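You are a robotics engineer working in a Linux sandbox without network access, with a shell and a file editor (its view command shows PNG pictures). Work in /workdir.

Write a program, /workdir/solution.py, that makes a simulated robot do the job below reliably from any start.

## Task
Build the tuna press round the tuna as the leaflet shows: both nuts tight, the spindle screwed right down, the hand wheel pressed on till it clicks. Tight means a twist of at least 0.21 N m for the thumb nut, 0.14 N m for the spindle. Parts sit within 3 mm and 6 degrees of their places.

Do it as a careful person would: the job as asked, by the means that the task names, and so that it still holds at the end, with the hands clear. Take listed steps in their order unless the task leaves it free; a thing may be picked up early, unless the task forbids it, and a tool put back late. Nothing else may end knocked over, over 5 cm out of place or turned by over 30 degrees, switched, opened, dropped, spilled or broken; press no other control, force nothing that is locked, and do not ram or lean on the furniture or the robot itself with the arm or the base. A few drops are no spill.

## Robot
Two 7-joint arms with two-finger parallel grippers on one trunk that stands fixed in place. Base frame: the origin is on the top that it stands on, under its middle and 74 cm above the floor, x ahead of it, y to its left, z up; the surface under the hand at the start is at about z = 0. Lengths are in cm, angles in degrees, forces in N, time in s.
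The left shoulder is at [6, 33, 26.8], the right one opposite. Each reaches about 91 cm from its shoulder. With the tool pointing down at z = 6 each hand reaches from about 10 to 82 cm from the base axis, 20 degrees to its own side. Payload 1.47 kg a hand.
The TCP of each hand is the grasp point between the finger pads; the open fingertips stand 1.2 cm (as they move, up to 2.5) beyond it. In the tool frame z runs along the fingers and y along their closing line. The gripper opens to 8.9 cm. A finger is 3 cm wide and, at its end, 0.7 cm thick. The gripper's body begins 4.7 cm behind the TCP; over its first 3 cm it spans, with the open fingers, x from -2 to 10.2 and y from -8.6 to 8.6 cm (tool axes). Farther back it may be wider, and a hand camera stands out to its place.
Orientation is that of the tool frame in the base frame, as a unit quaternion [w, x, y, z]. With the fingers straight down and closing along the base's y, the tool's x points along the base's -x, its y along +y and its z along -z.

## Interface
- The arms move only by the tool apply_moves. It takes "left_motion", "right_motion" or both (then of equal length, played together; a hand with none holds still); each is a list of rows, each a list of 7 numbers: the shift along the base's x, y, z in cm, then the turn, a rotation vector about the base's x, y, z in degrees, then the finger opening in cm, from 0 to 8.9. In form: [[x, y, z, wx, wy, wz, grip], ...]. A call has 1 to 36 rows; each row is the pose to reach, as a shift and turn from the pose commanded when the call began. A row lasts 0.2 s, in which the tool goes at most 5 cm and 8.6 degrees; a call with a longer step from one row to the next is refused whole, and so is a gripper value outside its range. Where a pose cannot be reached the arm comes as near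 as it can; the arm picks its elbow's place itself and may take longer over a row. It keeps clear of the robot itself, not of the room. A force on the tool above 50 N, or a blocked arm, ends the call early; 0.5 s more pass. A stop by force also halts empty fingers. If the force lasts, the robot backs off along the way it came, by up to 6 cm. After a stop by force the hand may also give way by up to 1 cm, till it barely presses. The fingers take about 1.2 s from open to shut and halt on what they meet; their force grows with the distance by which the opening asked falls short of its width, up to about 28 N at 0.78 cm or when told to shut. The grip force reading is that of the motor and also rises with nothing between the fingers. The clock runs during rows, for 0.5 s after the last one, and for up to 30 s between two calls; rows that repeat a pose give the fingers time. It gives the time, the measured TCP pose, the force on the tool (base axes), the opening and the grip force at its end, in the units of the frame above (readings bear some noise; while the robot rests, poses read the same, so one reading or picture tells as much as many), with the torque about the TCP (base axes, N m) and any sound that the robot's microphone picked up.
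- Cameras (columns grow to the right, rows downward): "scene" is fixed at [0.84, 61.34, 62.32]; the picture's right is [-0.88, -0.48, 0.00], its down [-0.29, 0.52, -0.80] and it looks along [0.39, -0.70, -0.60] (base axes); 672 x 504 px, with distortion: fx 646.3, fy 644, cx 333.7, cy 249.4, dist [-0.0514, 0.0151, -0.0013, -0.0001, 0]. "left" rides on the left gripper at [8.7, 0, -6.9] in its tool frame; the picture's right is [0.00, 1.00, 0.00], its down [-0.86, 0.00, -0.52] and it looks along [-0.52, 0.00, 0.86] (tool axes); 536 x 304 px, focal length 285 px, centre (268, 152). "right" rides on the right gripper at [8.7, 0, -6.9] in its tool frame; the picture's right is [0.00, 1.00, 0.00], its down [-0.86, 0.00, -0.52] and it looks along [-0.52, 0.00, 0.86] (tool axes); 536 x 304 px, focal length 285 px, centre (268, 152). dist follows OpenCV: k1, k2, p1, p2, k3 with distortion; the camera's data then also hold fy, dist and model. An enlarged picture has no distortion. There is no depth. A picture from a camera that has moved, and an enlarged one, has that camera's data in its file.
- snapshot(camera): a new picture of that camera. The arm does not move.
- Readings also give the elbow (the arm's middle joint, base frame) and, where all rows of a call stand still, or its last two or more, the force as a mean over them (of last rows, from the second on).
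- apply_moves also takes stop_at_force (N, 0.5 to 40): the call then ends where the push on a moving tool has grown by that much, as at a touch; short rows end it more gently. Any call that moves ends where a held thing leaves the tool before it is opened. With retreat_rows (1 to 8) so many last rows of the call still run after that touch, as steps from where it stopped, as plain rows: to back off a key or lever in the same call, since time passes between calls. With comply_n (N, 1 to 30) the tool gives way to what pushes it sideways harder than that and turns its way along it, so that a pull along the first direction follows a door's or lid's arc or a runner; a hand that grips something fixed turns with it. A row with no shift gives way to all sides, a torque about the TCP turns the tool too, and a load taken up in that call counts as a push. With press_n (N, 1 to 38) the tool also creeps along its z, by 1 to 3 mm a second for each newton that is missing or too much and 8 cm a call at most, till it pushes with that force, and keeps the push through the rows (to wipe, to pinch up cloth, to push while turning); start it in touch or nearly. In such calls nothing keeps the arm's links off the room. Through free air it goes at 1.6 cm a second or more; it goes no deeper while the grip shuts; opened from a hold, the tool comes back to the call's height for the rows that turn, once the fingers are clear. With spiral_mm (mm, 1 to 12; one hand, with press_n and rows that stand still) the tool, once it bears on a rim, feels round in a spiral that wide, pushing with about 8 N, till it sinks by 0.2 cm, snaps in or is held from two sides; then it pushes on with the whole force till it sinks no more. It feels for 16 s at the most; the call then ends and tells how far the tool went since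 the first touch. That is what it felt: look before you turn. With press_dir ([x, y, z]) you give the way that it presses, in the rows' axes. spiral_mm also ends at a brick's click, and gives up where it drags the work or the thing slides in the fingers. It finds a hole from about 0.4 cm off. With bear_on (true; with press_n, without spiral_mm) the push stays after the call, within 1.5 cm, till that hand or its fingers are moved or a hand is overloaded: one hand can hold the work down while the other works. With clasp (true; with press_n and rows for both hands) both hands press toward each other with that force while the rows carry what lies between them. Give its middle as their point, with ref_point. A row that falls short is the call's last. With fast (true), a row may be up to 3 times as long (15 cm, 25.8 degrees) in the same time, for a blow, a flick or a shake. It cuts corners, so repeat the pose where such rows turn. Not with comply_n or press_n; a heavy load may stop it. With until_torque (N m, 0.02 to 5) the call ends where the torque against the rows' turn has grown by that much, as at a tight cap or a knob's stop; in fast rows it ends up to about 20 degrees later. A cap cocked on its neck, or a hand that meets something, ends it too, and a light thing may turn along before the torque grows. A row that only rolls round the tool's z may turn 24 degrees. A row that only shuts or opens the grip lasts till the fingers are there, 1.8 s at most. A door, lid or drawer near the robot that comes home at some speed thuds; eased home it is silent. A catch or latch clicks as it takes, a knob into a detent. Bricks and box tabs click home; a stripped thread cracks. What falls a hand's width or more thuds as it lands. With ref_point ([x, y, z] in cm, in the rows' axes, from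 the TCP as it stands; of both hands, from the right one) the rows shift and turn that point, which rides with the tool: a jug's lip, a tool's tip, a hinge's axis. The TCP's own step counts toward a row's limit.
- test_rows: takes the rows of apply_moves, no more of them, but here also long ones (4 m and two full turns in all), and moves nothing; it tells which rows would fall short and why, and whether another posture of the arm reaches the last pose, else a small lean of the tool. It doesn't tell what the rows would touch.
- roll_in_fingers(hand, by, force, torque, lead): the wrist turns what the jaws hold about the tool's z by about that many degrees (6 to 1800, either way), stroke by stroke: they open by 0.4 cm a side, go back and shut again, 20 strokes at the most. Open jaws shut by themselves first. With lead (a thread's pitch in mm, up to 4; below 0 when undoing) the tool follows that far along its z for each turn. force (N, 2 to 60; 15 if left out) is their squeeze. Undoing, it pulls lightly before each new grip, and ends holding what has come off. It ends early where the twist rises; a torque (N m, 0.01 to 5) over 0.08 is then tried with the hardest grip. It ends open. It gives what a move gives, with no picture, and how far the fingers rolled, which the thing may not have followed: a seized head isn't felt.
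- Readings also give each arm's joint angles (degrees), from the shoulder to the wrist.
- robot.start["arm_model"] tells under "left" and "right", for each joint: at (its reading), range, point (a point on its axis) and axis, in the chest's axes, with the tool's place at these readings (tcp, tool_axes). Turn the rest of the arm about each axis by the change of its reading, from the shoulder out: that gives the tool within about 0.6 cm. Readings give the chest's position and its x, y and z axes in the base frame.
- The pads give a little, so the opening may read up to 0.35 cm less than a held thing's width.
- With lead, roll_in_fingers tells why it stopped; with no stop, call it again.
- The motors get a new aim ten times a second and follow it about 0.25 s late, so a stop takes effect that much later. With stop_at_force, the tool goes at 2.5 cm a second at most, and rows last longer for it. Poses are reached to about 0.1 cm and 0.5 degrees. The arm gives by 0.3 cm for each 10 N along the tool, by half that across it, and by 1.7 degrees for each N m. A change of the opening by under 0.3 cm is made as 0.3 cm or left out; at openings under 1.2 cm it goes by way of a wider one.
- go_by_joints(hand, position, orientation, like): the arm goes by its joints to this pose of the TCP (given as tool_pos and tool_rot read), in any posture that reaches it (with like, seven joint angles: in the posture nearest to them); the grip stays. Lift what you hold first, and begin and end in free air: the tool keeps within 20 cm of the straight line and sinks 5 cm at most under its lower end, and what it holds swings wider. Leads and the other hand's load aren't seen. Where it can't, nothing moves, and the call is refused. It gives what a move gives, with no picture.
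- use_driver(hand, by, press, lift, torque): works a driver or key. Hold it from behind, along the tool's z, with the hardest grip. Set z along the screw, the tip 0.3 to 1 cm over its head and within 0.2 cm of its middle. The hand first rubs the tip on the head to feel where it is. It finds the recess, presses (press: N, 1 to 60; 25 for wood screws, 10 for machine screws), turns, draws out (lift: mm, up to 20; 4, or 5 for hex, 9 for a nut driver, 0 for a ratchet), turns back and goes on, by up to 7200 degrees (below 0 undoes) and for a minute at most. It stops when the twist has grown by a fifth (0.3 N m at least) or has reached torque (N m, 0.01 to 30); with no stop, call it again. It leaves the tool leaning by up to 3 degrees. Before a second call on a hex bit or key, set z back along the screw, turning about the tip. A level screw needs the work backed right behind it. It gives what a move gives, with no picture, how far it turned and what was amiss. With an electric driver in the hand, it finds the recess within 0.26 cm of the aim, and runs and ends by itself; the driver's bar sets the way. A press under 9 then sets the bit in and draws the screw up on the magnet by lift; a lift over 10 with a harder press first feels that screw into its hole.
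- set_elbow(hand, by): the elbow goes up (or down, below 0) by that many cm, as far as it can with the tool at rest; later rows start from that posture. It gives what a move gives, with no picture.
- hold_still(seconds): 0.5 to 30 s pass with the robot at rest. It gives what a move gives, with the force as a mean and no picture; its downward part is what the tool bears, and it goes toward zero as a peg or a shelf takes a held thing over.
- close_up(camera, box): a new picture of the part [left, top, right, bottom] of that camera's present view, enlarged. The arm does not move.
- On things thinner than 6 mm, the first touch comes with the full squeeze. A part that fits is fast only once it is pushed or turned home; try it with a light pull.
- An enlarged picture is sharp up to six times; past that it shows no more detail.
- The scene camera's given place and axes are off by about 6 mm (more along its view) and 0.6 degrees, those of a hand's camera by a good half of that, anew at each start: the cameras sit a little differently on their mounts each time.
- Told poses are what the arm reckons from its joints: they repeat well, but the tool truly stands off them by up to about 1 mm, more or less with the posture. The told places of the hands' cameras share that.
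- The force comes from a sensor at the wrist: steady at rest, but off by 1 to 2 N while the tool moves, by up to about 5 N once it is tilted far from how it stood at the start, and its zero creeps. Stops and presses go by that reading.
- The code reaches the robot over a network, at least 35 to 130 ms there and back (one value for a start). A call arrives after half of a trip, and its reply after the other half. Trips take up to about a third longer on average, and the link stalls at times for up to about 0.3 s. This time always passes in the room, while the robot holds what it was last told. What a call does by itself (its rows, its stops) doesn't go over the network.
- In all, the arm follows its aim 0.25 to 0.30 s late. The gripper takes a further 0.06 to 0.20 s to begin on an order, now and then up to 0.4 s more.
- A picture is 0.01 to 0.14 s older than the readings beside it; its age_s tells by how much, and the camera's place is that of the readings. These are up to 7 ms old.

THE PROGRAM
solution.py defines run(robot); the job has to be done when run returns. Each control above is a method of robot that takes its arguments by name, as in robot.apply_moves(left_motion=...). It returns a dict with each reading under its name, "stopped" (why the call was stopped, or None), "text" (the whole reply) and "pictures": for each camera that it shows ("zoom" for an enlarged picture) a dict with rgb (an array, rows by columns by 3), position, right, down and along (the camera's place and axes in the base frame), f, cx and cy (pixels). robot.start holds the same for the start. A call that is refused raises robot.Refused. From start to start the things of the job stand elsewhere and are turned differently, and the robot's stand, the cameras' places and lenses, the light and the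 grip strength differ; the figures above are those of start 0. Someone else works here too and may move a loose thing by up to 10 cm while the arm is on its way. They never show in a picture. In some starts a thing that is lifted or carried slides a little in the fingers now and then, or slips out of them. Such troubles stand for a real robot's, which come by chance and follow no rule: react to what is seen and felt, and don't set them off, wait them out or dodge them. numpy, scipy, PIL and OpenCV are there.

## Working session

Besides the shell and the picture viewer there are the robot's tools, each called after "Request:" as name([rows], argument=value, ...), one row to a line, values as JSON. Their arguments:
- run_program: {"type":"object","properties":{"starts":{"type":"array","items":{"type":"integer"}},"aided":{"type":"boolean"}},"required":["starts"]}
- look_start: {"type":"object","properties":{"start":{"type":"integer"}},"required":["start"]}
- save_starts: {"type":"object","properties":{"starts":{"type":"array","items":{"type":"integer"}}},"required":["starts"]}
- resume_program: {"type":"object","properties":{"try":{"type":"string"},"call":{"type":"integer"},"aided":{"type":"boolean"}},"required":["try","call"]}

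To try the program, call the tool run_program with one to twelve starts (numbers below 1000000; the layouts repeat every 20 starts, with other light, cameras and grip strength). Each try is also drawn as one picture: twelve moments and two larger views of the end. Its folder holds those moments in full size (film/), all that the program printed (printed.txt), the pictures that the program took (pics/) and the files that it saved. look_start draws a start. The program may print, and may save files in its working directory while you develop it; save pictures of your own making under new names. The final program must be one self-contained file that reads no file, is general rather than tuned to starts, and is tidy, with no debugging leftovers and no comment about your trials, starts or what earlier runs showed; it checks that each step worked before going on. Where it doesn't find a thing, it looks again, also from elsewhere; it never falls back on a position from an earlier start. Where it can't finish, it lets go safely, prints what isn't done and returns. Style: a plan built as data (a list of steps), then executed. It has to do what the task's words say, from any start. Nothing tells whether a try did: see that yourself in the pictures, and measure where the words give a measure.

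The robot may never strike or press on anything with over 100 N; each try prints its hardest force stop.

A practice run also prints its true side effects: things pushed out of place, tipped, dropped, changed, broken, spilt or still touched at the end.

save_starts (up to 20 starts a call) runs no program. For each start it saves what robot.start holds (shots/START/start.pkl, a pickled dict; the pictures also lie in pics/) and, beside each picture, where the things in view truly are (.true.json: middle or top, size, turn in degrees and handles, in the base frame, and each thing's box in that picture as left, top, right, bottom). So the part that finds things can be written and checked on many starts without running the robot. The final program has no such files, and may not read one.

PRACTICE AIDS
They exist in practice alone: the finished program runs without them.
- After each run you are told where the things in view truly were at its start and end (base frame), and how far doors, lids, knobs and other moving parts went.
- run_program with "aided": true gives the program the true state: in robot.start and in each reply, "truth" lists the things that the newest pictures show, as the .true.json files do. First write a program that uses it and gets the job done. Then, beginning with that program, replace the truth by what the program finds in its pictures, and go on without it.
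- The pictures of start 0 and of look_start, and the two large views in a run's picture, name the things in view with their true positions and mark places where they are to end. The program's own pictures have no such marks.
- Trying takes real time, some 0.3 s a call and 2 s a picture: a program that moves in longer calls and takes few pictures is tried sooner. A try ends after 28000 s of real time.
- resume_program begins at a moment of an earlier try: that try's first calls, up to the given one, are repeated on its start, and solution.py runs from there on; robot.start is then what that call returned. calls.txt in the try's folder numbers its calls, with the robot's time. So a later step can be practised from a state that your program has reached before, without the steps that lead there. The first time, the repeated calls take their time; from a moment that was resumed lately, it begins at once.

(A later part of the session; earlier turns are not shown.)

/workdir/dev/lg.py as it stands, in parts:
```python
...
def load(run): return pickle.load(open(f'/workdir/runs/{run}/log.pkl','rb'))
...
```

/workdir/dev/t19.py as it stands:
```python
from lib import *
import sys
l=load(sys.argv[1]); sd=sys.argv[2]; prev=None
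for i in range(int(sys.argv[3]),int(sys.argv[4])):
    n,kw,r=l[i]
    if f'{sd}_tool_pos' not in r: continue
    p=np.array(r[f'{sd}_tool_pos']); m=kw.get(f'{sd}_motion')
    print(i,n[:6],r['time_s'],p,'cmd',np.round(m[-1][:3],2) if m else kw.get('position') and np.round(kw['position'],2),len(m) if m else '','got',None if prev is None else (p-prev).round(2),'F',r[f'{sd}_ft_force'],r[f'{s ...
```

```bash
cd /workdir && cat dev/lg.py dev/t30.py; ls runs/022_start73 runs/022_start73/film; cat runs/022_start73/printed.txt | tail -30
```

```text
import pickle, numpy as np, glob
from PIL import Image
def load(run): return pickle.load(open(f'/workdir/runs/{run}/log.pkl','rb'))
def pics(log,tag=None):
    out=[]; last={}
    for i,(n,kw,r) in enumerate(log):
        if n in('close_up','snapshot') and (tag is None or kw.get('tag','').startswith(tag)):
            p=dict(list(r['pictures'].values())[0]); p['side']=kw['camera']; p['truth']=r.get('truth'); p['i']=i; p['tag']=kw.get('tag'); p['state']=last; out.append(p)
        if 'left_tool_pos' in r: last=r
    return out
def mont(ims,cols,path='/tmp/m.png',scale=1):
    ims=[Image.fromarray(np.ascontiguousarray(i)) for i in ims]
    if scale!=1: ims=[i.resize((int(i.width*scale),int(i.height*scale)),Image.LANCZOS) for i in ims]
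    w=max(i.width for i in ims);h=max(i.height for i in ims)
    W=Image.new('RGB',(w*cols,h*((len(ims)+cols-1)//cols)))
    for j,i in enumerate(ims): W.paste(i,((j%cols)*w,(j//cols)*h))
    W.save(path)
# survey scores from run logs: true score / best false score.  t30.py parts RUNGLOB...
from lib import *
import sys,glob,os,re
B=pickle.load(open('bear.pkl','rb'))
def survey_of(run):
    l=load(run); txt=open(f'/workdir/runs/{run}/dbg.txt').read()
    cal={m[2]:(int(m[1]),np.array(m[3].split(),float),np.array(m[4].split(),float),float(m[5])) for m in re.finditer(r'(\d+) calib (\w+) \[(.*?)\] \[(.*?)\] (\S+)',txt)}
    end=int(re.search(r'(\d+) spot',txt)[1]); P=pics(l); press=at(*cal['left'][2],cal['left'][3]); views=[]; tint={}
    for sd in cal:
        v=View([p for p in P if p['side']==sd and p['i']<=cal[sd][0]][-5],cal[sd][1][3:],np.ones(3))
        m=np.median(sample(v.smooth,v.project(grid(press.pos,3.5,.1)+PLINTH_TOP*UP)),axis=0); tint[sd]=m/m.mean()
    for p in P:
        if cal[p['side']][0]<p['i']<=end: views.append(View(p,cal[p['side']][1][3:],tint[p['side']]))
    class Rb: start=l[0][2]
    b=Bench(press,[Arm(Rb,'left'),Arm(Rb,'right')]); b.place_leaflet(views)
    return b,views,all_truth(l[:end+1]),l
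def true_pose(t,s,b):
    part=NAMES[t['name']]; c=np.array(t['centre'])
    rot=turn((90 if part is BRIDGE else 0)*UP) if t['tilt']<5 else swing(UP,heading(B[s%20])) if t['tilt']==90 else turn([180,0,0]) if t['tilt']>170 else turn([0,t['tilt'],0])
    return Pose(c-rot@part.middle,rot)
if __name__=='__main__':
    parts=[globals()[n] for n in sys.argv[1].split(',')]; out={}
    for d in sorted(sum([glob.glob('/workdir/runs/'+g+'*') for g in sys.argv[2:]],[])):
        run=os.path.basename(d); s=int(run.split('start')[1]); b,vs,T,_=survey_of(run)
        allt=[Thing(NAMES[t['name']],true_pose(t,s,b)) for t in T if t['name'] in NAMES]
        for part in parts:
            k=SEARCH_ORDER.index(part); b.things=[t for t in allt if SEARCH_ORDER.index(t.part)<k]; o=''
            for t in [t for t in allt if t.part is part]+[None]:
                th=Thing(part); sc,th.pose=b.sighting(th,vs); b.things.append(th)
                ok=th.pose and min(np.linalg.norm(th.middle-u.middle) for u in allt if u.part is part)<1
                o+=f"{int(100*sc)}{'' if ok or t is None else '!'}/"
            out.setdefault(part.name,[]).append(f'{s}:{o[:-1]}')
    for n,a in out.items(): print(n,*a)
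runs/022_start73:
calls.txt
dbg.txt
film
film.png
log.pkl
pics
printed.txt
solution.py
v0076.jpg
v0113.jpg
v0124.jpg
v0131.jpg
v0138.jpg
v0178.jpg
v0189.jpg
v0196.jpg
v0202.jpg
v0225.jpg
v0231.jpg
v0267.jpg
v0312.jpg
v0344.jpg
v0375.jpg
v0381.jpg

runs/022_start73/film:
00_0s.png
01_24s.png
02_51s.png
03_85s.png
04_139s.png
05_176s.png
06_223s.png
07_281s.png
08_348s.png
09_478s.png
10_603s.png
11_704s.png
  81 TROUBLE the drip dish slipped out of the fingers
 146 TROUBLE DROP drain block
 237 TROUBLE the sleeve slipped out of the fingers
 267 TROUBLE the sleeve is not where it was
 296 TROUBLE the right arm cannot go there: it found no way there; nothing moved
 300 TROUBLE the left arm cannot go there: it found no way there; nothing moved
 304 TROUBLE the right arm cannot go there: it found no way there; nothing moved
 306 TROUBLE the right arm cannot go there: it found no way there; nothing moved
 312 TROUBLE the sleeve is not where it was
 344 TROUBLE the sleeve is not where it was
 381 TROUBLE the sleeve is not where it was
Stopped because the sleeve could not be built in (out of attempts). Not built in: sleeve, plunger, spacer, spacer, bridge, thumb nut, thumb nut, spindle, hand wheel
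real s 969 calls 409
```

```bash
cd /workdir/dev && cat > t40.py <<'E'
from lg import *
import sys
l=load(sys.argv[1]); name=sys.argv[2]; last=None
for i,(n,kw,r) in enumerate(l):
    for t in r.get('truth') or []:
        if name in t['name']:
            s=(tuple(np.round(t['centre'],1)),t.get('tilt'))
            if s!=last: print(i,n,t['name'],s)
            last=s
E
python3 t40.py 022_start73 sleeve; python3 t19.py 022_start73 left 233 240
```

```text
0 start perforated sleeve ((np.float64(49.4), np.float64(29.1), np.float64(3.2)), 0)
234 apply_moves perforated sleeve ((np.float64(49.5), np.float64(29.1), np.float64(3.2)), 0)
236 apply_moves perforated sleeve ((np.float64(49.4), np.float64(29.1), np.float64(5.2)), 0)
237 apply_moves perforated sleeve ((np.float64(61.7), np.float64(30.0), np.float64(3.3)), 179)
233 apply_ 356.7 [49.43 28.95  5.46] cmd [ 0.    0.   -3.95] 10 got None F [0.0, 0.5, 0.5] 8.47 
234 apply_ 358.4 [49.49 29.04  5.53] cmd [0. 0. 0.] 1 got [0.06 0.09 0.07] F [-0.2, 0.6, 0.4] 6.09 
235 hold_s 359.5 [49.49 29.04  5.53] cmd None  got [0. 0. 0.] F [0.2, 0.4, 0.6] 6.09 
236 apply_ 360.7 [49.36 29.01  7.55] cmd [0. 0. 2.] 3 got [-0.13 -0.03  2.02] F [0.3, 0.4, -1.3] 6.09 
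237 apply_ 362.4 [49.37 29.03 18.06] cmd [ 0.    0.   10.57] 5 got [ 0.01  0.02 10.51] F [-0.1, 0.5, -0.1] 4.9 stopped in row 5 (left hand): the held thing left the tool; the commanded pose is now the measured one
238 apply_ 363.9 [49.37 29.01 18.06] cmd [0. 0. 0.] 1 got [ 0.   -0.02  0.  ] F [0.0, 0.6, -0.2] 7.07 
239 apply_ 366.3 [49.35 29.06 22.05] cmd [-0.02 -0.01  4.  ] 5 got [-0.02  0.05  3.99] F [0.0, 0.3, -0.3] 7.07 
```

View /workdir/runs/022_start73/film.png

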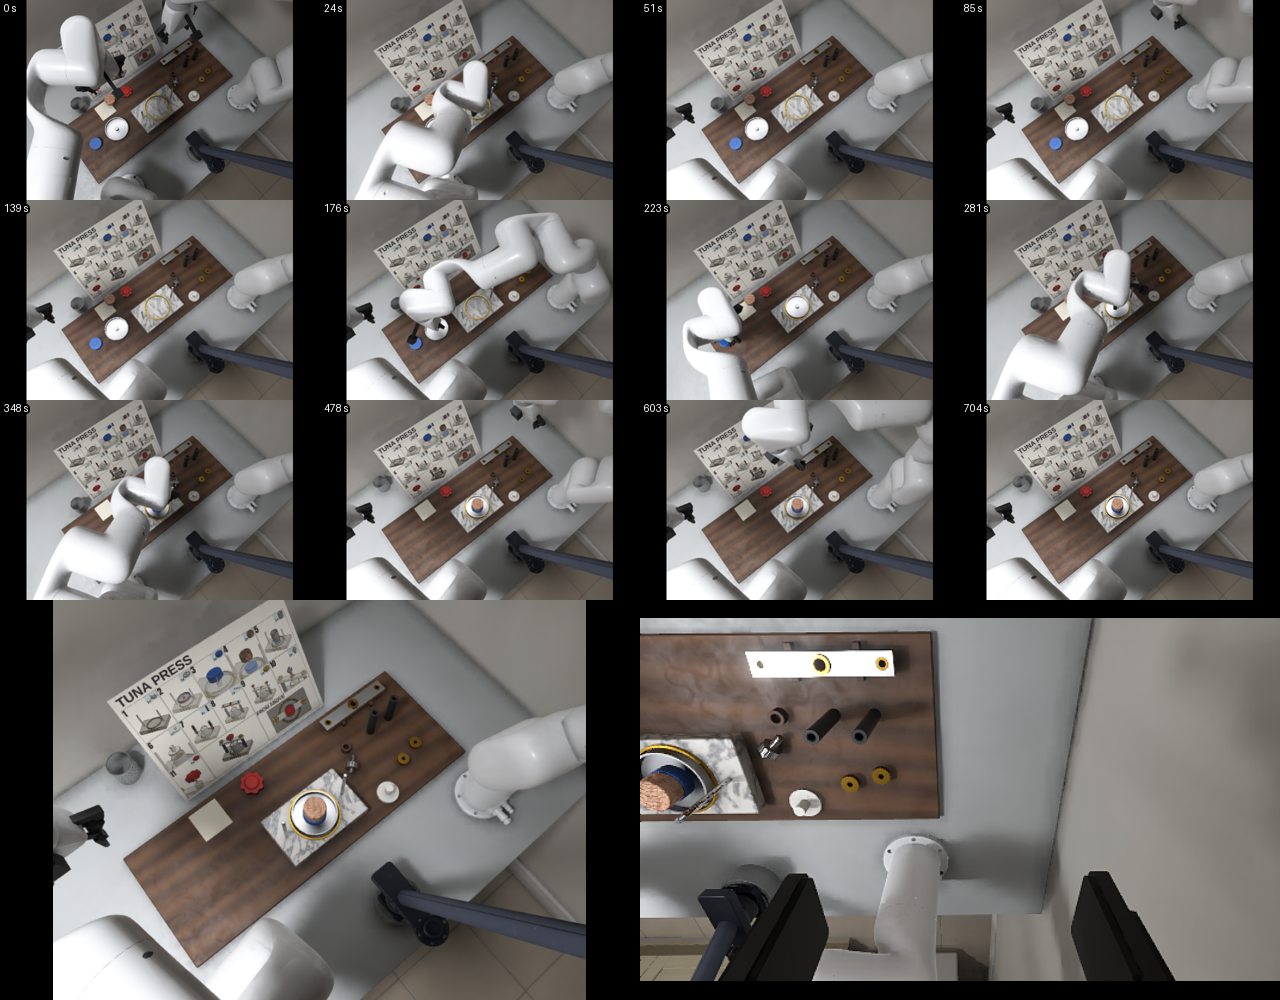

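```bash
cd /workdir && grep -n 'DROP spacer' runs/022_start68/dbg.txt; awk '$1>=285' runs/022_start68/dbg.txt | grep -v '  lower\|  over\|refused' | cut -c1-160| head -60; head -5 runs/022_start68/calls.txt; tail -3 runs/022_start68/calls.txt; tail -2 runs/022_start68/printed.txt; cd dev; python3 t40.py 022_start68 spacer
```

```text
70: 251 DROP spacer 61.22
72: 252 TROUBLE DROP spacer
 302 spot spacer 0.26 [43.55 -30.97 2.20] 90.00 0.00
 302 TROUBLE neither hand gets at the spacer
 325 spot spacer 0.25 [43.30 -32.47 2.20] 90.00 0.00
 348 spot bridge 0.70 [47.55 -33.47 3.30] 0.00 0.34
 348 spot hand wheel 0.66 [44.55 -5.22 2.05] 0.00 0.33
 348 spot spacer 0.67 [40.05 -38.97 5.85] 0.00 0.00
 348 spot spacer 0.14 [5.30 -8.47 4.65] 0.00 0.34
 348 fetch spacer right tilt 0 width 2.00 yaw -7.30 to [-0.06 8.03 4.20]
 352 look spacer 0.71 [40.05 -38.96 5.85] 0.00 90.20
 356 gripped 1.96 [-0.20 -0.10 0.20] [-0.05 0.03 0.01]
 362 in hand spacer 0.62 0.59 [0.00 0.00 -0.06]
 371 look spacer 0.63 [30.94 0.09 8.85] 0.00 -127.41
 371 SEAT spacer [-0.02 8.03 4.20]
 371 fetch spacer right tilt 0 width 2.00 yaw 112.70 to [-0.09 -7.97 4.20]
 375 look spacer 0.09 [38.85 -39.97 5.85] 0.00 90.20
 375 TROUBLE the spacer is not where it was
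 401 spot spacer 0.20 [38.55 -16.47 5.85] 0.00 0.00
 424 spot bridge 0.70 [47.55 -33.47 3.30] 0.00 0.34
 424 spot hand wheel 0.67 [44.55 -5.22 2.05] 0.00 0.33
 424 spot spacer 0.40 [43.55 -30.97 2.20] 90.00 0.00
 424 TROUBLE neither hand gets at the spacer
 447 spot spacer 0.28 [43.55 -30.97 2.20] 90.00 0.00
 447 TROUBLE neither hand gets at the spacer
 470 spot spacer 0.23 [43.30 -32.47 2.20] 90.00 0.00
 493 spot bridge 0.70 [47.55 -33.47 3.30] 0.00 0.34
 493 spot hand wheel 0.67 [44.55 -5.22 2.05] 0.00 0.33
 493 spot thumb nut 0.74 [36.55 -43.72 1.95] 0.00 0.36
 493 spot spacer 0.35 [0.55 -2.97 1.00] 90.00 0.00
 493 fetch spacer left tilt 0 width 2.00 yaw -78.00 to [-1.93 20.01 1.20]
 497 TROUBLE the left arm cannot go there: it found no way there; nothing moved
 497 fetch spacer right tilt 0 width 2.00 yaw 102.00 to [-1.93 20.01 1.20]
 501 TROUBLE the right arm cannot go there: it found no way there; nothing moved
 501 fetch spacer left tilt 0 width 2.00 yaw 102.00 to [-1.93 20.01 1.20]
 505 TROUBLE the left arm cannot go there: it found no way there; nothing moved
 505 fetch spacer left tilt 0 width 2.00 yaw -78.00 to [-1.93 20.01 1.20]
 507 TROUBLE the left arm cannot go there: it found no way there; nothing moved
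 507 fetch spacer right tilt 0 width 2.00 yaw 102.00 to [-1.93 20.01 1.20]
 511 TROUBLE the right arm cannot go there: it found no way there; nothing moved
 511 fetch spacer left tilt 0 width 2.00 yaw 102.00 to [-1.93 20.01 1.20]
 515 TROUBLE the left arm cannot go there: it found no way there; nothing moved
 515 fetch spacer left tilt 0 width 2.00 yaw -78.00 to [-1.93 20.01 1.20]
 517 TROUBLE the left arm cannot go there: it found no way there; nothing moved
 517 fetch spacer right tilt 0 width 2.00 yaw 102.00 to [-1.93 20.01 1.20]
 521 TROUBLE the right arm cannot go there: it found no way there; nothing moved
 521 fetch spacer left tilt 0 width 2.00 yaw 102.00 to [-1.93 20.01 1.20]
 525 TROUBLE the left arm cannot go there: it found no way there; nothing moved
1 3.2 s go_by_joints
2 5.7 s go_by_joints
3 6.7 s hold_still
4 6.8 s close_up
5 9.1 s go_by_joints
524 952.8 s go_by_joints
525 954.4 s go_by_joints
526 957.6 s go_by_joints
Stopped because the spacer could not be built in (the left arm cannot go there: it found no way there; nothing moved). Not built in: spacer, bridge, thumb nut, thumb nut, spindle, hand wheel
real s 1301 calls 527
0 start spacer tube ((np.float64(40.0), np.float64(-33.0), np.float64(5.9)), 0)
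0 start spacer tube ((np.float64(40.0), np.float64(-39.0), np.float64(5.9)), 0)
1 go_by_joints spacer tube ((np.float64(40.0), np.float64(-33.0), np.float64(5.9)), 0)
1 go_by_joints spacer tube ((np.float64(40.0), np.float64(-39.0), np.float64(5.9)), 0)
2 go_by_joints spacer tube ((np.float64(40.0), np.float64(-33.0), np.float64(5.9)), 0)
2 go_by_joints spacer tube ((np.float64(40.0), np.float64(-39.0), np.float64(5.9)), 0)
3 hold_still spacer tube ((np.float64(40.0), np.float64(-33.0), np.float64(5.9)), 0)
3 hold_still spacer tube ((np.float64(40.0), np.float64(-39.0), np.float64(5.9)), 0)
4 close_up spacer tube ((np.float64(40.0), np.float64(-33.0), np.float64(5.9)), 0)
4 close_up spacer tube ((np.float64(40.0), np.float64(-39.0), np.float64(5.9)), 0)
5 go_by_joints spacer tube ((np.float64(40.0), np.float64(-33.0), np.float64(5.9)), 0)
5 go_by_joints spacer tube ((np.float64(40.0), np.float64(-39.0), np.float64(5.9)), 0)
6 go_by_joints spacer tube ((np.float64(40.0), np.float64(-33.0), np.float64(5.9)), 0)
6 go_by_joints spacer tube ((np.float64(40.0), np.float64(-39.0), np.float64(5.9)), 0)
7 hold_still spacer tube ((np.float64(40.0), np.float64(-33.0), np.float64(5.9)), 0)
7 hold_still spacer tube ((np.float64(40.0), np.float64(-39.0), np.float64(5.9)), 0)
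8 close_up spacer tube ((np.float64(40.0), np.float64(-33.0), np.float64(5.9)), 0)
8 close_up spacer tube ((np.float64(40.0), np.float64(-39.0), np.float64(5.9)), 0)
9 go_by_joints spacer tube ((np.float64(40.0), np.float64(-33.0), np.float64(5.9)), 0)
9 go_by_joints spacer tube ((np.float64(40.0), np.float64(-39.0), np.float64(5.9)), 0)
10 hold_still spacer tube ((np.float64(40.0), np.float64(-33.0), np.float64(5.9)), 0)
10 hold_still spacer tube ((np.float64(40.0), np.float64(-39.0), np.float64(5.9)), 0)
11 close_up spacer tube ((np.float64(40.0), np.float64(-33.0), np.float64(5.9)), 0)
11 close_up spacer tube ((np.float64(40.0), np.float64(-39.0), np.float64(5.9)), 0)
12 go_by_joints spacer tube ((np.float64(40.0), np.float64(-33.0), np.float64(5.9)), 0)
12 go_by_joints spacer tube ((np.float64(40.0), np.float64(-39.0), np.float64(5.9)), 0)
13 apply_moves spacer tube ((np.float64(40.0), np.float64(-33.0), np.float64(5.9)), 0)
13 apply_moves spacer tube ((np.float64(40.0), np.float64(-39.0), np.float64(5.9)), 0)
14 hold_still spacer tube ((np.float64(40.0), np.float64(-33.0), np.float64(5.9)), 0)
14 hold_still spacer tube ((np.float64(40.0), np.float64(-39.0), np.float64(5.9)), 0)
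15 close_up spacer tube ((np.float64(40.0), np.float64(-33.0), np.float64(5.9)), 0)
15 close_up spacer tube ((np.float64(40.0), np.float64(-39.0), np.float64(5.9)), 0)
16 apply_moves spacer tube ((np.float64(40.0), np.float64(-33.0), np.float64(5.9)), 0)
16 apply_moves spacer tube ((np.float64(40.0), np.float64(-39.0), np.float64(5.9)), 0)
17 go_by_joints spacer tube ((np.float64(40.0), np.float64(-33.0), np.float64(5.9)), 0)
17 go_by_joints spacer tube ((np.float64(40.0), np.float64(-39.0), np.float64(5.9)), 0)
18 apply_moves spacer tube ((np.float64(40.0), np.float64(-33.0), np.float64(5.9)), 0)
18 apply_moves spacer tube ((np.float64(40.0), np.float64(-39.0), np.float64(5.9)), 0)
19 hold_still spacer tube ((np.float64(40.0), np.float64(-33.0), np.float64(5.9)), 0)
19 hold_still spacer tube ((np.float64(40.0), np.float64(-39.0), np.float64(5.9)), 0)
20 close_up spacer tube ((np.float64(40.0), np.float64(-33.0), np.float64(5.9)), 0)
20 close_up spacer tube ((np.float64(40.0), np.float64(-39.0), np.float64(5.9)), 0)
21 apply_moves spacer tube ((np.float64(40.0), np.float64(-33.0), np.float64(5.9)), 0)
21 apply_moves spacer tube ((np.float64(40.0), np.float64(-39.0), np.float64(5.9)), 0)
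22 go_by_joints spacer tube ((np.float64(40.0), np.float64(-33.0), np.float64(5.9)), 0)
22 go_by_joints spacer tube ((np.float64(40.0), np.float64(-39.0), np.float64(5.9)), 0)
23 hold_still spacer tube ((np.float64(40.0), np.float64(-33.0), np.float64(5.9)), 0)
23 hold_still spacer tube ((np.float64(40.0), np.float64(-39.0), np.float64(5.9)), 0)
24 close_up spacer tube ((np.float64(40.0), np.float64(-33.0), np.float64(5.9)), 0)
24 close_up spacer tube ((np.float64(40.0), np.float64(-39.0), np.float64(5.9)), 0)
25 go_by_joints spacer tube ((np.float64(40.0), np.float64(-33.0), np.float64(5.9)), 0)
25 go_by_joints spacer tube ((np.float64(40.0), np.float64(-39.0), np.float64(5.9)), 0)
26 hold_still spacer tube ((np.float64(40.0), np.float64(-33.0), np.float64(5.9)), 0)
26 hold_still spacer tube ((np.float64(40.0), np.float64(-39.0), np.float64(5.9)), 0)
27 close_up spacer tube ((np.float64(40.0), np.float64(-33.0), np.float64(5.9)), 0)
27 close_up spacer tube ((np.float64(40.0), np.float64(-39.0), np.float64(5.9)), 0)
28 go_by_joints spacer tube ((np.float64(40.0), np.float64(-33.0), np.float64(5.9)), 0)
28 go_by_joints spacer tube ((np.float64(40.0), np.float64(-39.0), np.float64(5.9)), 0)
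29 hold_still spacer tube ((np.float64(40.0), np.float64(-33.0), np.float64(5.9)), 0)
29 hold_still spacer tube ((np.float64(40.0), np.float64(-39.0), np.float64(5.9)), 0)
30 close_up spacer tube ((np.float64(40.0), np.float64(-33.0), np.float64(5.9)), 0)
30 close_up spacer tube ((np.float64(40.0), np.float64(-39.0), np.float64(5.9)), 0)
31 go_by_joints spacer tube ((np.float64(40.0), np.float64(-33.0), np.float64(5.9)), 0)
31 go_by_joints spacer tube ((np.float64(40.0), np.float64(-39.0), np.float64(5.9)), 0)
32 hold_still spacer tube ((np.float64(40.0), np.float64(-33.0), np.float64(5.9)), 0)
32 hold_still spacer tube ((np.float64(40.0), np.float64(-39.0), np.float64(5.9)), 0)
33 close_up spacer tube ((np.float64(40.0), np.float64(-33.0), np.float64(5.9)), 0)
33 close_up spacer tube ((np.float64(40.0), np.float64(-39.0), np.float64(5.9)), 0)
34 go_by_joints spacer tube ((np.float64(40.0), np.float64(-33.0), np.float64(5.9)), 0)
34 go_by_joints spacer tube ((np.float64(40.0), np.float64(-39.0), np.float64(5.9)), 0)
35 hold_still spacer tube ((np.float64(40.0), np.float64(-33.0), np.float64(5.9)), 0)
35 hold_still spacer tube ((np.float64(40.0), np.float64(-39.0), np.float64(5.9)), 0)
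36 close_up spacer tube ((np.float64(40.0), np.float64(-33.0), np.float64(5.9)), 0)
36 close_up spacer tube ((np.float64(40.0), np.float64(-39.0), np.float64(5.9)), 0)
37 go_by_joints spacer tube ((np.float64(40.0), np.float64(-33.0), np.float64(5.9)), 0)
37 go_by_joints spacer tube ((np.float64(40.0), np.float64(-39.0), np.float64(5.9)), 0)
38 hold_still spacer tube ((np.float64(40.0), np.float64(-33.0), np.float64(5.9)), 0)
38 hold_still spacer tube ((np.float64(40.0), np.float64(-39.0), np.float64(5.9)), 0)
39 close_up spacer tube ((np.float64(40.0), np.float64(-33.0), np.float64(5.9)), 0)
39 close_up spacer tube ((np.float64(40.0), np.float64(-39.0), np.float64(5.9)), 0)
40 go_by_joints spacer tube ((np.float64(40.0), np.float64(-33.0), np.float64(5.9)), 0)
40 go_by_joints spacer tube ((np.float64(40.0), np.float64(-39.0), np.float64(5.9)), 0)
41 go_by_joints spacer tube ((np.float64(40.0), np.float64(-33.0), np.float64(5.9)), 0)
41 go_by_joints spacer tube ((np.float64(40.0), np.float64(-39.0), np.float64(5.9)), 0)
42 hold_still spacer tube ((np.float64(40.0), np.float64(-33.0), np.float64(5.9)), 0)
42 hold_still spacer tube ((np.float64(40.0), np.float64(-39.0), np.float64(5.9)), 0)
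43 close_up spacer tube ((np.float64(40.0), np.float64(-33.0), np.float64(5.9)), 0)
43 close_up spacer tube ((np.float64(40.0), np.float64(-39.0), np.float64(5.9)), 0)
44 go_by_joints spacer tube ((np.float64(40.0), np.float64(-33.0), np.float64(5.9)), 0)
44 go_by_joints spacer tube ((np.float64(40.0), np.float64(-39.0), np.float64(5.9)), 0)
45 hold_still spacer tube ((np.float64(40.0), np.float64(-33.0), np.float64(5.9)), 0)
45 hold_still spacer tube ((np.float64(40.0), np.float64(-39.0), np.float64(5.9)), 0)
46 close_up spacer tube ((np.float64(40.0), np.float64(-33.0), np.float64(5.9)), 0)
46 close_up spacer tube ((np.float64(40.0), np.float64(-39.0), np.float64(5.9)), 0)
47 go_by_joints spacer tube ((np.float64(40.0), np.float64(-33.0), np.float64(5.9)), 0)
47 go_by_joints spacer tube ((np.float64(40.0), np.float64(-39.0), np.float64(5.9)), 0)
48 apply_moves spacer tube ((np.float64(40.0), np.float64(-33.0), np.float64(5.9)), 0)
48 apply_moves spacer tube ((np.float64(40.0), np.float64(-39.0), np.float64(5.9)), 0)
49 hold_still spacer tube ((np.float64(40.0), np.float64(-33.0), np.float64(5.9)), 0)
49 hold_still spacer tube ((np.float64(40.0), np.float64(-39.0), np.float64(5.9)), 0)
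50 close_up spacer tube ((np.float64(40.0), np.float64(-33.0), np.float64(5.9)), 0)
50 close_up spacer tube ((np.float64(40.0), np.float64(-39.0), np.float64(5.9)), 0)
51 apply_moves spacer tube ((np.float64(40.0), np.float64(-33.0), np.float64(5.9)), 0)
51 apply_moves spacer tube ((np.float64(40.0), np.float64(-39.0), np.float64(5.9)), 0)
52 go_by_joints spacer tube ((np.float64(40.0), np.float64(-33.0), np.float64(5.9)), 0)
52 go_by_joints spacer tube ((np.float64(40.0), np.float64(-39.0), np.float64(5.9)), 0)
53 apply_moves spacer tube ((np.float64(40.0), np.float64(-33.0), np.float64(5.9)), 0)
53 apply_moves spacer tube ((np.float64(40.0), np.float64(-39.0), np.float64(5.9)), 0)
54 hold_still spacer tube ((np.float64(40.0), np.float64(-33.0), np.float64(5.9)), 0)
54 hold_still spacer tube ((np.float64(40.0), np.float64(-39.0), np.float64(5.9)), 0)
55 close_up spacer tube ((np.float64(40.0), np.float64(-33.0), np.float64(5.9)), 0)
55 close_up spacer tube ((np.float64(40.0), np.float64(-39.0), np.float64(5.9)), 0)
56 apply_moves spacer tube ((np.float64(40.0), np.float64(-33.0), np.float64(5.9)), 0)
56 apply_moves spacer tube ((np.float64(40.0), np.float64(-39.0), np.float64(5.9)), 0)
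57 go_by_joints spacer tube ((np.float64(40.0), np.float64(-33.0), np.float64(5.9)), 0)
57 go_by_joints spacer tube ((np.float64(40.0), np.float64(-39.0), np.float64(5.9)), 0)
58 hold_still spacer tube ((np.float64(40.0), np.float64(-33.0), np.float64(5.9)), 0)
58 hold_still spacer tube ((np.float64(40.0), np.float64(-39.0), np.float64(5.9)), 0)
59 close_up spacer tube ((np.float64(40.0), np.float64(-33.0), np.float64(5.9)), 0)
59 close_up spacer tube ((np.float64(40.0), np.float64(-39.0), np.float64(5.9)), 0)
60 go_by_joints spacer tube ((np.float64(40.0), np.float64(-33.0), np.float64(5.9)), 0)
60 go_by_joints spacer tube ((np.float64(40.0), np.float64(-39.0), np.float64(5.9)), 0)
61 hold_still spacer tube ((np.float64(40.0), np.float64(-33.0), np.float64(5.9)), 0)
61 hold_still spacer tube ((np.float64(40.0), np.float64(-39.0), np.float64(5.9)), 0)
62 close_up spacer tube ((np.float64(40.0), np.float64(-33.0), np.float64(5.9)), 0)
62 close_up spacer tube ((np.float64(40.0), np.float64(-39.0), np.float64(5.9)), 0)
63 go_by_joints spacer tube ((np.float64(40.0), np.float64(-33.0), np.float64(5.9)), 0)
63 go_by_joints spacer tube ((np.float64(40.0), np.float64(-39.0), np.float64(5.9)), 0)
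64 hold_still spacer tube ((np.float64(40.0), np.float64(-33.0), np.float64(5.9)), 0)
64 hold_still spacer tube ((np.float64(40.0), np.float64(-39.0), np.float64(5.9)), 0)
65 close_up spacer tube ((np.float64(40.0), np.float64(-33.0), np.float64(5.9)), 0)
65 close_up spacer tube ((np.float64(40.0), np.float64(-39.0), np.float64(5.9)), 0)
66 go_by_joints spacer tube ((np.float64(40.0), np.float64(-33.0), np.float64(5.9)), 0)
66 go_by_joints spacer tube ((np.float64(40.0), np.float64(-39.0), np.float64(5.9)), 0)
67 hold_still spacer tube ((np.float64(40.0), np.float64(-33.0), np.float64(5.9)), 0)
67 hold_still spacer tube ((np.float64(40.0), np.float64(-39.0), np.float64(5.9)), 0)
< truncated lines 195-941 >
...lose_up spacer tube ((np.float64(43.7), np.float64(-31.1), np.float64(2.2)), 90)
441 close_up spacer tube ((np.float64(31.0), np.float64(0.0), np.float64(8.9)), 0)
442 go_by_joints spacer tube ((np.float64(43.7), np.float64(-31.1), np.float64(2.2)), 90)
442 go_by_joints spacer tube ((np.float64(31.0), np.float64(0.0), np.float64(8.9)), 0)
443 hold_still spacer tube ((np.float64(43.7), np.float64(-31.1), np.float64(2.2)), 90)
443 hold_still spacer tube ((np.float64(31.0), np.float64(0.0), np.float64(8.9)), 0)
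444 close_up spacer tube ((np.float64(43.7), np.float64(-31.1), np.float64(2.2)), 90)
444 close_up spacer tube ((np.float64(31.0), np.float64(0.0), np.float64(8.9)), 0)
445 go_by_joints spacer tube ((np.float64(43.7), np.float64(-31.1), np.float64(2.2)), 90)
445 go_by_joints spacer tube ((np.float64(31.0), np.float64(0.0), np.float64(8.9)), 0)
446 hold_still spacer tube ((np.float64(43.7), np.float64(-31.1), np.float64(2.2)), 90)
446 hold_still spacer tube ((np.float64(31.0), np.float64(0.0), np.float64(8.9)), 0)
447 close_up spacer tube ((np.float64(43.7), np.float64(-31.1), np.float64(2.2)), 90)
447 close_up spacer tube ((np.float64(31.0), np.float64(0.0), np.float64(8.9)), 0)
448 go_by_joints spacer tube ((np.float64(43.7), np.float64(-31.1), np.float64(2.2)), 90)
448 go_by_joints spacer tube ((np.float64(31.0), np.float64(0.0), np.float64(8.9)), 0)
449 go_by_joints spacer tube ((np.float64(43.7), np.float64(-31.1), np.float64(2.2)), 90)
449 go_by_joints spacer tube ((np.float64(31.0), np.float64(0.0), np.float64(8.9)), 0)
450 hold_still spacer tube ((np.float64(43.7), np.float64(-31.1), np.float64(2.2)), 90)
450 hold_still spacer tube ((np.float64(31.0), np.float64(0.0), np.float64(8.9)), 0)
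451 close_up spacer tube ((np.float64(43.7), np.float64(-31.1), np.float64(2.2)), 90)
451 close_up spacer tube ((np.float64(31.0), np.float64(0.0), np.float64(8.9)), 0)
452 go_by_joints spacer tube ((np.float64(43.7), np.float64(-31.1), np.float64(2.2)), 90)
452 go_by_joints spacer tube ((np.float64(31.0), np.float64(0.0), np.float64(8.9)), 0)
453 hold_still spacer tube ((np.float64(43.7), np.float64(-31.1), np.float64(2.2)), 90)
453 hold_still spacer tube ((np.float64(31.0), np.float64(0.0), np.float64(8.9)), 0)
454 close_up spacer tube ((np.float64(43.7), np.float64(-31.1), np.float64(2.2)), 90)
454 close_up spacer tube ((np.float64(31.0), np.float64(0.0), np.float64(8.9)), 0)
455 go_by_joints spacer tube ((np.float64(43.7), np.float64(-31.1), np.float64(2.2)), 90)
455 go_by_joints spacer tube ((np.float64(31.0), np.float64(0.0), np.float64(8.9)), 0)
456 hold_still spacer tube ((np.float64(43.7), np.float64(-31.1), np.float64(2.2)), 90)
456 hold_still spacer tube ((np.float64(31.0), np.float64(0.0), np.float64(8.9)), 0)
457 close_up spacer tube ((np.float64(43.7), np.float64(-31.1), np.float64(2.2)), 90)
457 close_up spacer tube ((np.float64(31.0), np.float64(0.0), np.float64(8.9)), 0)
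458 go_by_joints spacer tube ((np.float64(43.7), np.float64(-31.1), np.float64(2.2)), 90)
458 go_by_joints spacer tube ((np.float64(31.0), np.float64(0.0), np.float64(8.9)), 0)
459 hold_still spacer tube ((np.float64(43.7), np.float64(-31.1), np.float64(2.2)), 90)
459 hold_still spacer tube ((np.float64(31.0), np.float64(0.0), np.float64(8.9)), 0)
460 close_up spacer tube ((np.float64(43.7), np.float64(-31.1), np.float64(2.2)), 90)
460 close_up spacer tube ((np.float64(31.0), np.float64(0.0), np.float64(8.9)), 0)
461 go_by_joints spacer tube ((np.float64(43.7), np.float64(-31.1), np.float64(2.2)), 90)
461 go_by_joints spacer tube ((np.float64(31.0), np.float64(0.0), np.float64(8.9)), 0)
462 go_by_joints spacer tube ((np.float64(43.7), np.float64(-31.1), np.float64(2.2)), 90)
462 go_by_joints spacer tube ((np.float64(31.0), np.float64(0.0), np.float64(8.9)), 0)
463 hold_still spacer tube ((np.float64(43.7), np.float64(-31.1), np.float64(2.2)), 90)
463 hold_still spacer tube ((np.float64(31.0), np.float64(0.0), np.float64(8.9)), 0)
464 close_up spacer tube ((np.float64(43.7), np.float64(-31.1), np.float64(2.2)), 90)
464 close_up spacer tube ((np.float64(31.0), np.float64(0.0), np.float64(8.9)), 0)
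465 go_by_joints spacer tube ((np.float64(43.7), np.float64(-31.1), np.float64(2.2)), 90)
465 go_by_joints spacer tube ((np.float64(31.0), np.float64(0.0), np.float64(8.9)), 0)
466 hold_still spacer tube ((np.float64(43.7), np.float64(-31.1), np.float64(2.2)), 90)
466 hold_still spacer tube ((np.float64(31.0), np.float64(0.0), np.float64(8.9)), 0)
467 close_up spacer tube ((np.float64(43.7), np.float64(-31.1), np.float64(2.2)), 90)
467 close_up spacer tube ((np.float64(31.0), np.float64(0.0), np.float64(8.9)), 0)
468 go_by_joints spacer tube ((np.float64(43.7), np.float64(-31.1), np.float64(2.2)), 90)
468 go_by_joints spacer tube ((np.float64(31.0), np.float64(0.0), np.float64(8.9)), 0)
469 hold_still spacer tube ((np.float64(43.7), np.float64(-31.1), np.float64(2.2)), 90)
469 hold_still spacer tube ((np.float64(31.0), np.float64(0.0), np.float64(8.9)), 0)
470 close_up spacer tube ((np.float64(43.7), np.float64(-31.1), np.float64(2.2)), 90)
470 close_up spacer tube ((np.float64(31.0), np.float64(0.0), np.float64(8.9)), 0)
471 go_by_joints spacer tube ((np.float64(43.7), np.float64(-31.1), np.float64(2.2)), 90)
471 go_by_joints spacer tube ((np.float64(31.0), np.float64(0.0), np.float64(8.9)), 0)
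472 go_by_joints spacer tube ((np.float64(43.7), np.float64(-31.1), np.float64(2.2)), 90)
472 go_by_joints spacer tube ((np.float64(31.0), np.float64(0.0), np.float64(8.9)), 0)
473 hold_still spacer tube ((np.float64(43.7), np.float64(-31.1), np.float64(2.2)), 90)
473 hold_still spacer tube ((np.float64(31.0), np.float64(0.0), np.float64(8.9)), 0)
474 close_up spacer tube ((np.float64(43.7), np.float64(-31.1), np.float64(2.2)), 90)
474 close_up spacer tube ((np.float64(31.0), np.float64(0.0), np.float64(8.9)), 0)
475 go_by_joints spacer tube ((np.float64(43.7), np.float64(-31.1), np.float64(2.2)), 90)
475 go_by_joints spacer tube ((np.float64(31.0), np.float64(0.0), np.float64(8.9)), 0)
476 hold_still spacer tube ((np.float64(43.7), np.float64(-31.1), np.float64(2.2)), 90)
476 hold_still spacer tube ((np.float64(31.0), np.float64(0.0), np.float64(8.9)), 0)
477 close_up spacer tube ((np.float64(43.7), np.float64(-31.1), np.float64(2.2)), 90)
477 close_up spacer tube ((np.float64(31.0), np.float64(0.0), np.float64(8.9)), 0)
478 go_by_joints spacer tube ((np.float64(43.7), np.float64(-31.1), np.float64(2.2)), 90)
478 go_by_joints spacer tube ((np.float64(31.0), np.float64(0.0), np.float64(8.9)), 0)
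479 hold_still spacer tube ((np.float64(43.7), np.float64(-31.1), np.float64(2.2)), 90)
479 hold_still spacer tube ((np.float64(31.0), np.float64(0.0), np.float64(8.9)), 0)
480 close_up spacer tube ((np.float64(43.7), np.float64(-31.1), np.float64(2.2)), 90)
480 close_up spacer tube ((np.float64(31.0), np.float64(0.0), np.float64(8.9)), 0)
481 go_by_joints spacer tube ((np.float64(43.7), np.float64(-31.1), np.float64(2.2)), 90)
481 go_by_joints spacer tube ((np.float64(31.0), np.float64(0.0), np.float64(8.9)), 0)
482 hold_still spacer tube ((np.float64(43.7), np.float64(-31.1), np.float64(2.2)), 90)
482 hold_still spacer tube ((np.float64(31.0), np.float64(0.0), np.float64(8.9)), 0)
483 close_up spacer tube ((np.float64(43.7), np.float64(-31.1), np.float64(2.2)), 90)
483 close_up spacer tube ((np.float64(31.0), np.float64(0.0), np.float64(8.9)), 0)
484 go_by_joints spacer tube ((np.float64(43.7), np.float64(-31.1), np.float64(2.2)), 90)
484 go_by_joints spacer tube ((np.float64(31.0), np.float64(0.0), np.float64(8.9)), 0)
485 go_by_joints spacer tube ((np.float64(43.7), np.float64(-31.1), np.float64(2.2)), 90)
485 go_by_joints spacer tube ((np.float64(31.0), np.float64(0.0), np.float64(8.9)), 0)
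486 hold_still spacer tube ((np.float64(43.7), np.float64(-31.1), np.float64(2.2)), 90)
486 hold_still spacer tube ((np.float64(31.0), np.float64(0.0), np.float64(8.9)), 0)
487 close_up spacer tube ((np.float64(43.7), np.float64(-31.1), np.float64(2.2)), 90)
487 close_up spacer tube ((np.float64(31.0), np.float64(0.0), np.float64(8.9)), 0)
488 go_by_joints spacer tube ((np.float64(43.7), np.float64(-31.1), np.float64(2.2)), 90)
488 go_by_joints spacer tube ((np.float64(31.0), np.float64(0.0), np.float64(8.9)), 0)
489 hold_still spacer tube ((np.float64(43.7), np.float64(-31.1), np.float64(2.2)), 90)
489 hold_still spacer tube ((np.float64(31.0), np.float64(0.0), np.float64(8.9)), 0)
490 close_up spacer tube ((np.float64(43.7), np.float64(-31.1), np.float64(2.2)), 90)
490 close_up spacer tube ((np.float64(31.0), np.float64(0.0), np.float64(8.9)), 0)
491 go_by_joints spacer tube ((np.float64(43.7), np.float64(-31.1), np.float64(2.2)), 90)
491 go_by_joints spacer tube ((np.float64(31.0), np.float64(0.0), np.float64(8.9)), 0)
492 hold_still spacer tube ((np.float64(43.7), np.float64(-31.1), np.float64(2.2)), 90)
492 hold_still spacer tube ((np.float64(31.0), np.float64(0.0), np.float64(8.9)), 0)
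493 close_up spacer tube ((np.float64(43.7), np.float64(-31.1), np.float64(2.2)), 90)
493 close_up spacer tube ((np.float64(31.0), np.float64(0.0), np.float64(8.9)), 0)
494 apply_moves spacer tube ((np.float64(43.7), np.float64(-31.1), np.float64(2.2)), 90)
494 apply_moves spacer tube ((np.float64(31.0), np.float64(0.0), np.float64(8.9)), 0)
495 go_by_joints spacer tube ((np.float64(43.7), np.float64(-31.1), np.float64(2.2)), 90)
495 go_by_joints spacer tube ((np.float64(31.0), np.float64(0.0), np.float64(8.9)), 0)
496 go_by_joints spacer tube ((np.float64(43.7), np.float64(-31.1), np.float64(2.2)), 90)
496 go_by_joints spacer tube ((np.float64(31.0), np.float64(0.0), np.float64(8.9)), 0)
497 go_by_joints spacer tube ((np.float64(43.7), np.float64(-31.1), np.float64(2.2)), 90)
497 go_by_joints spacer tube ((np.float64(31.0), np.float64(0.0), np.float64(8.9)), 0)
498 apply_moves spacer tube ((np.float64(43.7), np.float64(-31.1), np.float64(2.2)), 90)
498 apply_moves spacer tube ((np.float64(31.0), np.float64(0.0), np.float64(8.9)), 0)
499 go_by_joints spacer tube ((np.float64(43.7), np.float64(-31.1), np.float64(2.2)), 90)
499 go_by_joints spacer tube ((np.float64(31.0), np.float64(0.0), np.float64(8.9)), 0)
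500 go_by_joints spacer tube ((np.float64(43.7), np.float64(-31.1), np.float64(2.2)), 90)
500 go_by_joints spacer tube ((np.float64(31.0), np.float64(0.0), np.float64(8.9)), 0)
501 go_by_joints spacer tube ((np.float64(43.7), np.float64(-31.1), np.float64(2.2)), 90)
501 go_by_joints spacer tube ((np.float64(31.0), np.float64(0.0), np.float64(8.9)), 0)
502 apply_moves spacer tube ((np.float64(43.7), np.float64(-31.1), np.float64(2.2)), 90)
502 apply_moves spacer tube ((np.float64(31.0), np.float64(0.0), np.float64(8.9)), 0)
503 go_by_joints spacer tube ((np.float64(43.7), np.float64(-31.1), np.float64(2.2)), 90)
503 go_by_joints spacer tube ((np.float64(31.0), np.float64(0.0), np.float64(8.9)), 0)
504 go_by_joints spacer tube ((np.float64(43.7), np.float64(-31.1), np.float64(2.2)), 90)
504 go_by_joints spacer tube ((np.float64(31.0), np.float64(0.0), np.float64(8.9)), 0)
505 go_by_joints spacer tube ((np.float64(43.7), np.float64(-31.1), np.float64(2.2)), 90)
505 go_by_joints spacer tube ((np.float64(31.0), np.float64(0.0), np.float64(8.9)), 0)
506 apply_moves spacer tube ((np.float64(43.7), np.float64(-31.1), np.float64(2.2)), 90)
506 apply_moves spacer tube ((np.float64(31.0), np.float64(0.0), np.float64(8.9)), 0)
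507 go_by_joints spacer tube ((np.float64(43.7), np.float64(-31.1), np.float64(2.2)), 90)
507 go_by_joints spacer tube ((np.float64(31.0), np.float64(0.0), np.float64(8.9)), 0)
508 apply_moves spacer tube ((np.float64(43.7), np.float64(-31.1), np.float64(2.2)), 90)
508 apply_moves spacer tube ((np.float64(31.0), np.float64(0.0), np.float64(8.9)), 0)
509 go_by_joints spacer tube ((np.float64(43.7), np.float64(-31.1), np.float64(2.2)), 90)
509 go_by_joints spacer tube ((np.float64(31.0), np.float64(0.0), np.float64(8.9)), 0)
510 go_by_joints spacer tube ((np.float64(43.7), np.float64(-31.1), np.float64(2.2)), 90)
510 go_by_joints spacer tube ((np.float64(31.0), np.float64(0.0), np.float64(8.9)), 0)
511 go_by_joints spacer tube ((np.float64(43.7), np.float64(-31.1), np.float64(2.2)), 90)
511 go_by_joints spacer tube ((np.float64(31.0), np.float64(0.0), np.float64(8.9)), 0)
512 apply_moves spacer tube ((np.float64(43.7), np.float64(-31.1), np.float64(2.2)), 90)
512 apply_moves spacer tube ((np.float64(31.0), np.float64(0.0), np.float64(8.9)), 0)
513 go_by_joints spacer tube ((np.float64(43.7), np.float64(-31.1), np.float64(2.2)), 90)
513 go_by_joints spacer tube ((np.float64(31.0), np.float64(0.0), np.float64(8.9)), 0)
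514 go_by_joints spacer tube ((np.float64(43.7), np.float64(-31.1), np.float64(2.2)), 90)
514 go_by_joints spacer tube ((np.float64(31.0), np.float64(0.0), np.float64(8.9)), 0)
515 go_by_joints spacer tube ((np.float64(43.7), np.float64(-31.1), np.float64(2.2)), 90)
515 go_by_joints spacer tube ((np.float64(31.0), np.float64(0.0), np.float64(8.9)), 0)
516 apply_moves spacer tube ((np.float64(43.7), np.float64(-31.1), np.float64(2.2)), 90)
516 apply_moves spacer tube ((np.float64(31.0), np.float64(0.0), np.float64(8.9)), 0)
517 go_by_joints spacer tube ((np.float64(43.7), np.float64(-31.1), np.float64(2.2)), 90)
517 go_by_joints spacer tube ((np.float64(31.0), np.float64(0.0), np.float64(8.9)), 0)
518 apply_moves spacer tube ((np.float64(43.7), np.float64(-31.1), np.float64(2.2)), 90)
518 apply_moves spacer tube ((np.float64(31.0), np.float64(0.0), np.float64(8.9)), 0)
519 go_by_joints spacer tube ((np.float64(43.7), np.float64(-31.1), np.float64(2.2)), 90)
519 go_by_joints spacer tube ((np.float64(31.0), np.float64(0.0), np.float64(8.9)), 0)
520 go_by_joints spacer tube ((np.float64(43.7), np.float64(-31.1), np.float64(2.2)), 90)
520 go_by_joints spacer tube ((np.float64(31.0), np.float64(0.0), np.float64(8.9)), 0)
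521 go_by_joints spacer tube ((np.float64(43.7), np.float64(-31.1), np.float64(2.2)), 90)
521 go_by_joints spacer tube ((np.float64(31.0), np.float64(0.0), np.float64(8.9)), 0)
522 apply_moves spacer tube ((np.float64(43.7), np.float64(-31.1), np.float64(2.2)), 90)
522 apply_moves spacer tube ((np.float64(31.0), np.float64(0.0), np.float64(8.9)), 0)
523 go_by_joints spacer tube ((np.float64(43.7), np.float64(-31.1), np.float64(2.2)), 90)
523 go_by_joints spacer tube ((np.float64(31.0), np.float64(0.0), np.float64(8.9)), 0)
524 go_by_joints spacer tube ((np.float64(43.7), np.float64(-31.1), np.float64(2.2)), 90)
524 go_by_joints spacer tube ((np.float64(31.0), np.float64(0.0), np.float64(8.9)), 0)
525 go_by_joints spacer tube ((np.float64(43.7), np.float64(-31.1), np.float64(2.2)), 90)
525 go_by_joints spacer tube ((np.float64(31.0), np.float64(0.0), np.float64(8.9)), 0)
526 go_by_joints spacer tube ((np.float64(43.7), np.float64(-31.1), np.float64(2.2)), 90)
526 go_by_joints spacer tube ((np.float64(31.0), np.float64(0.0), np.float64(8.9)), 0)
```

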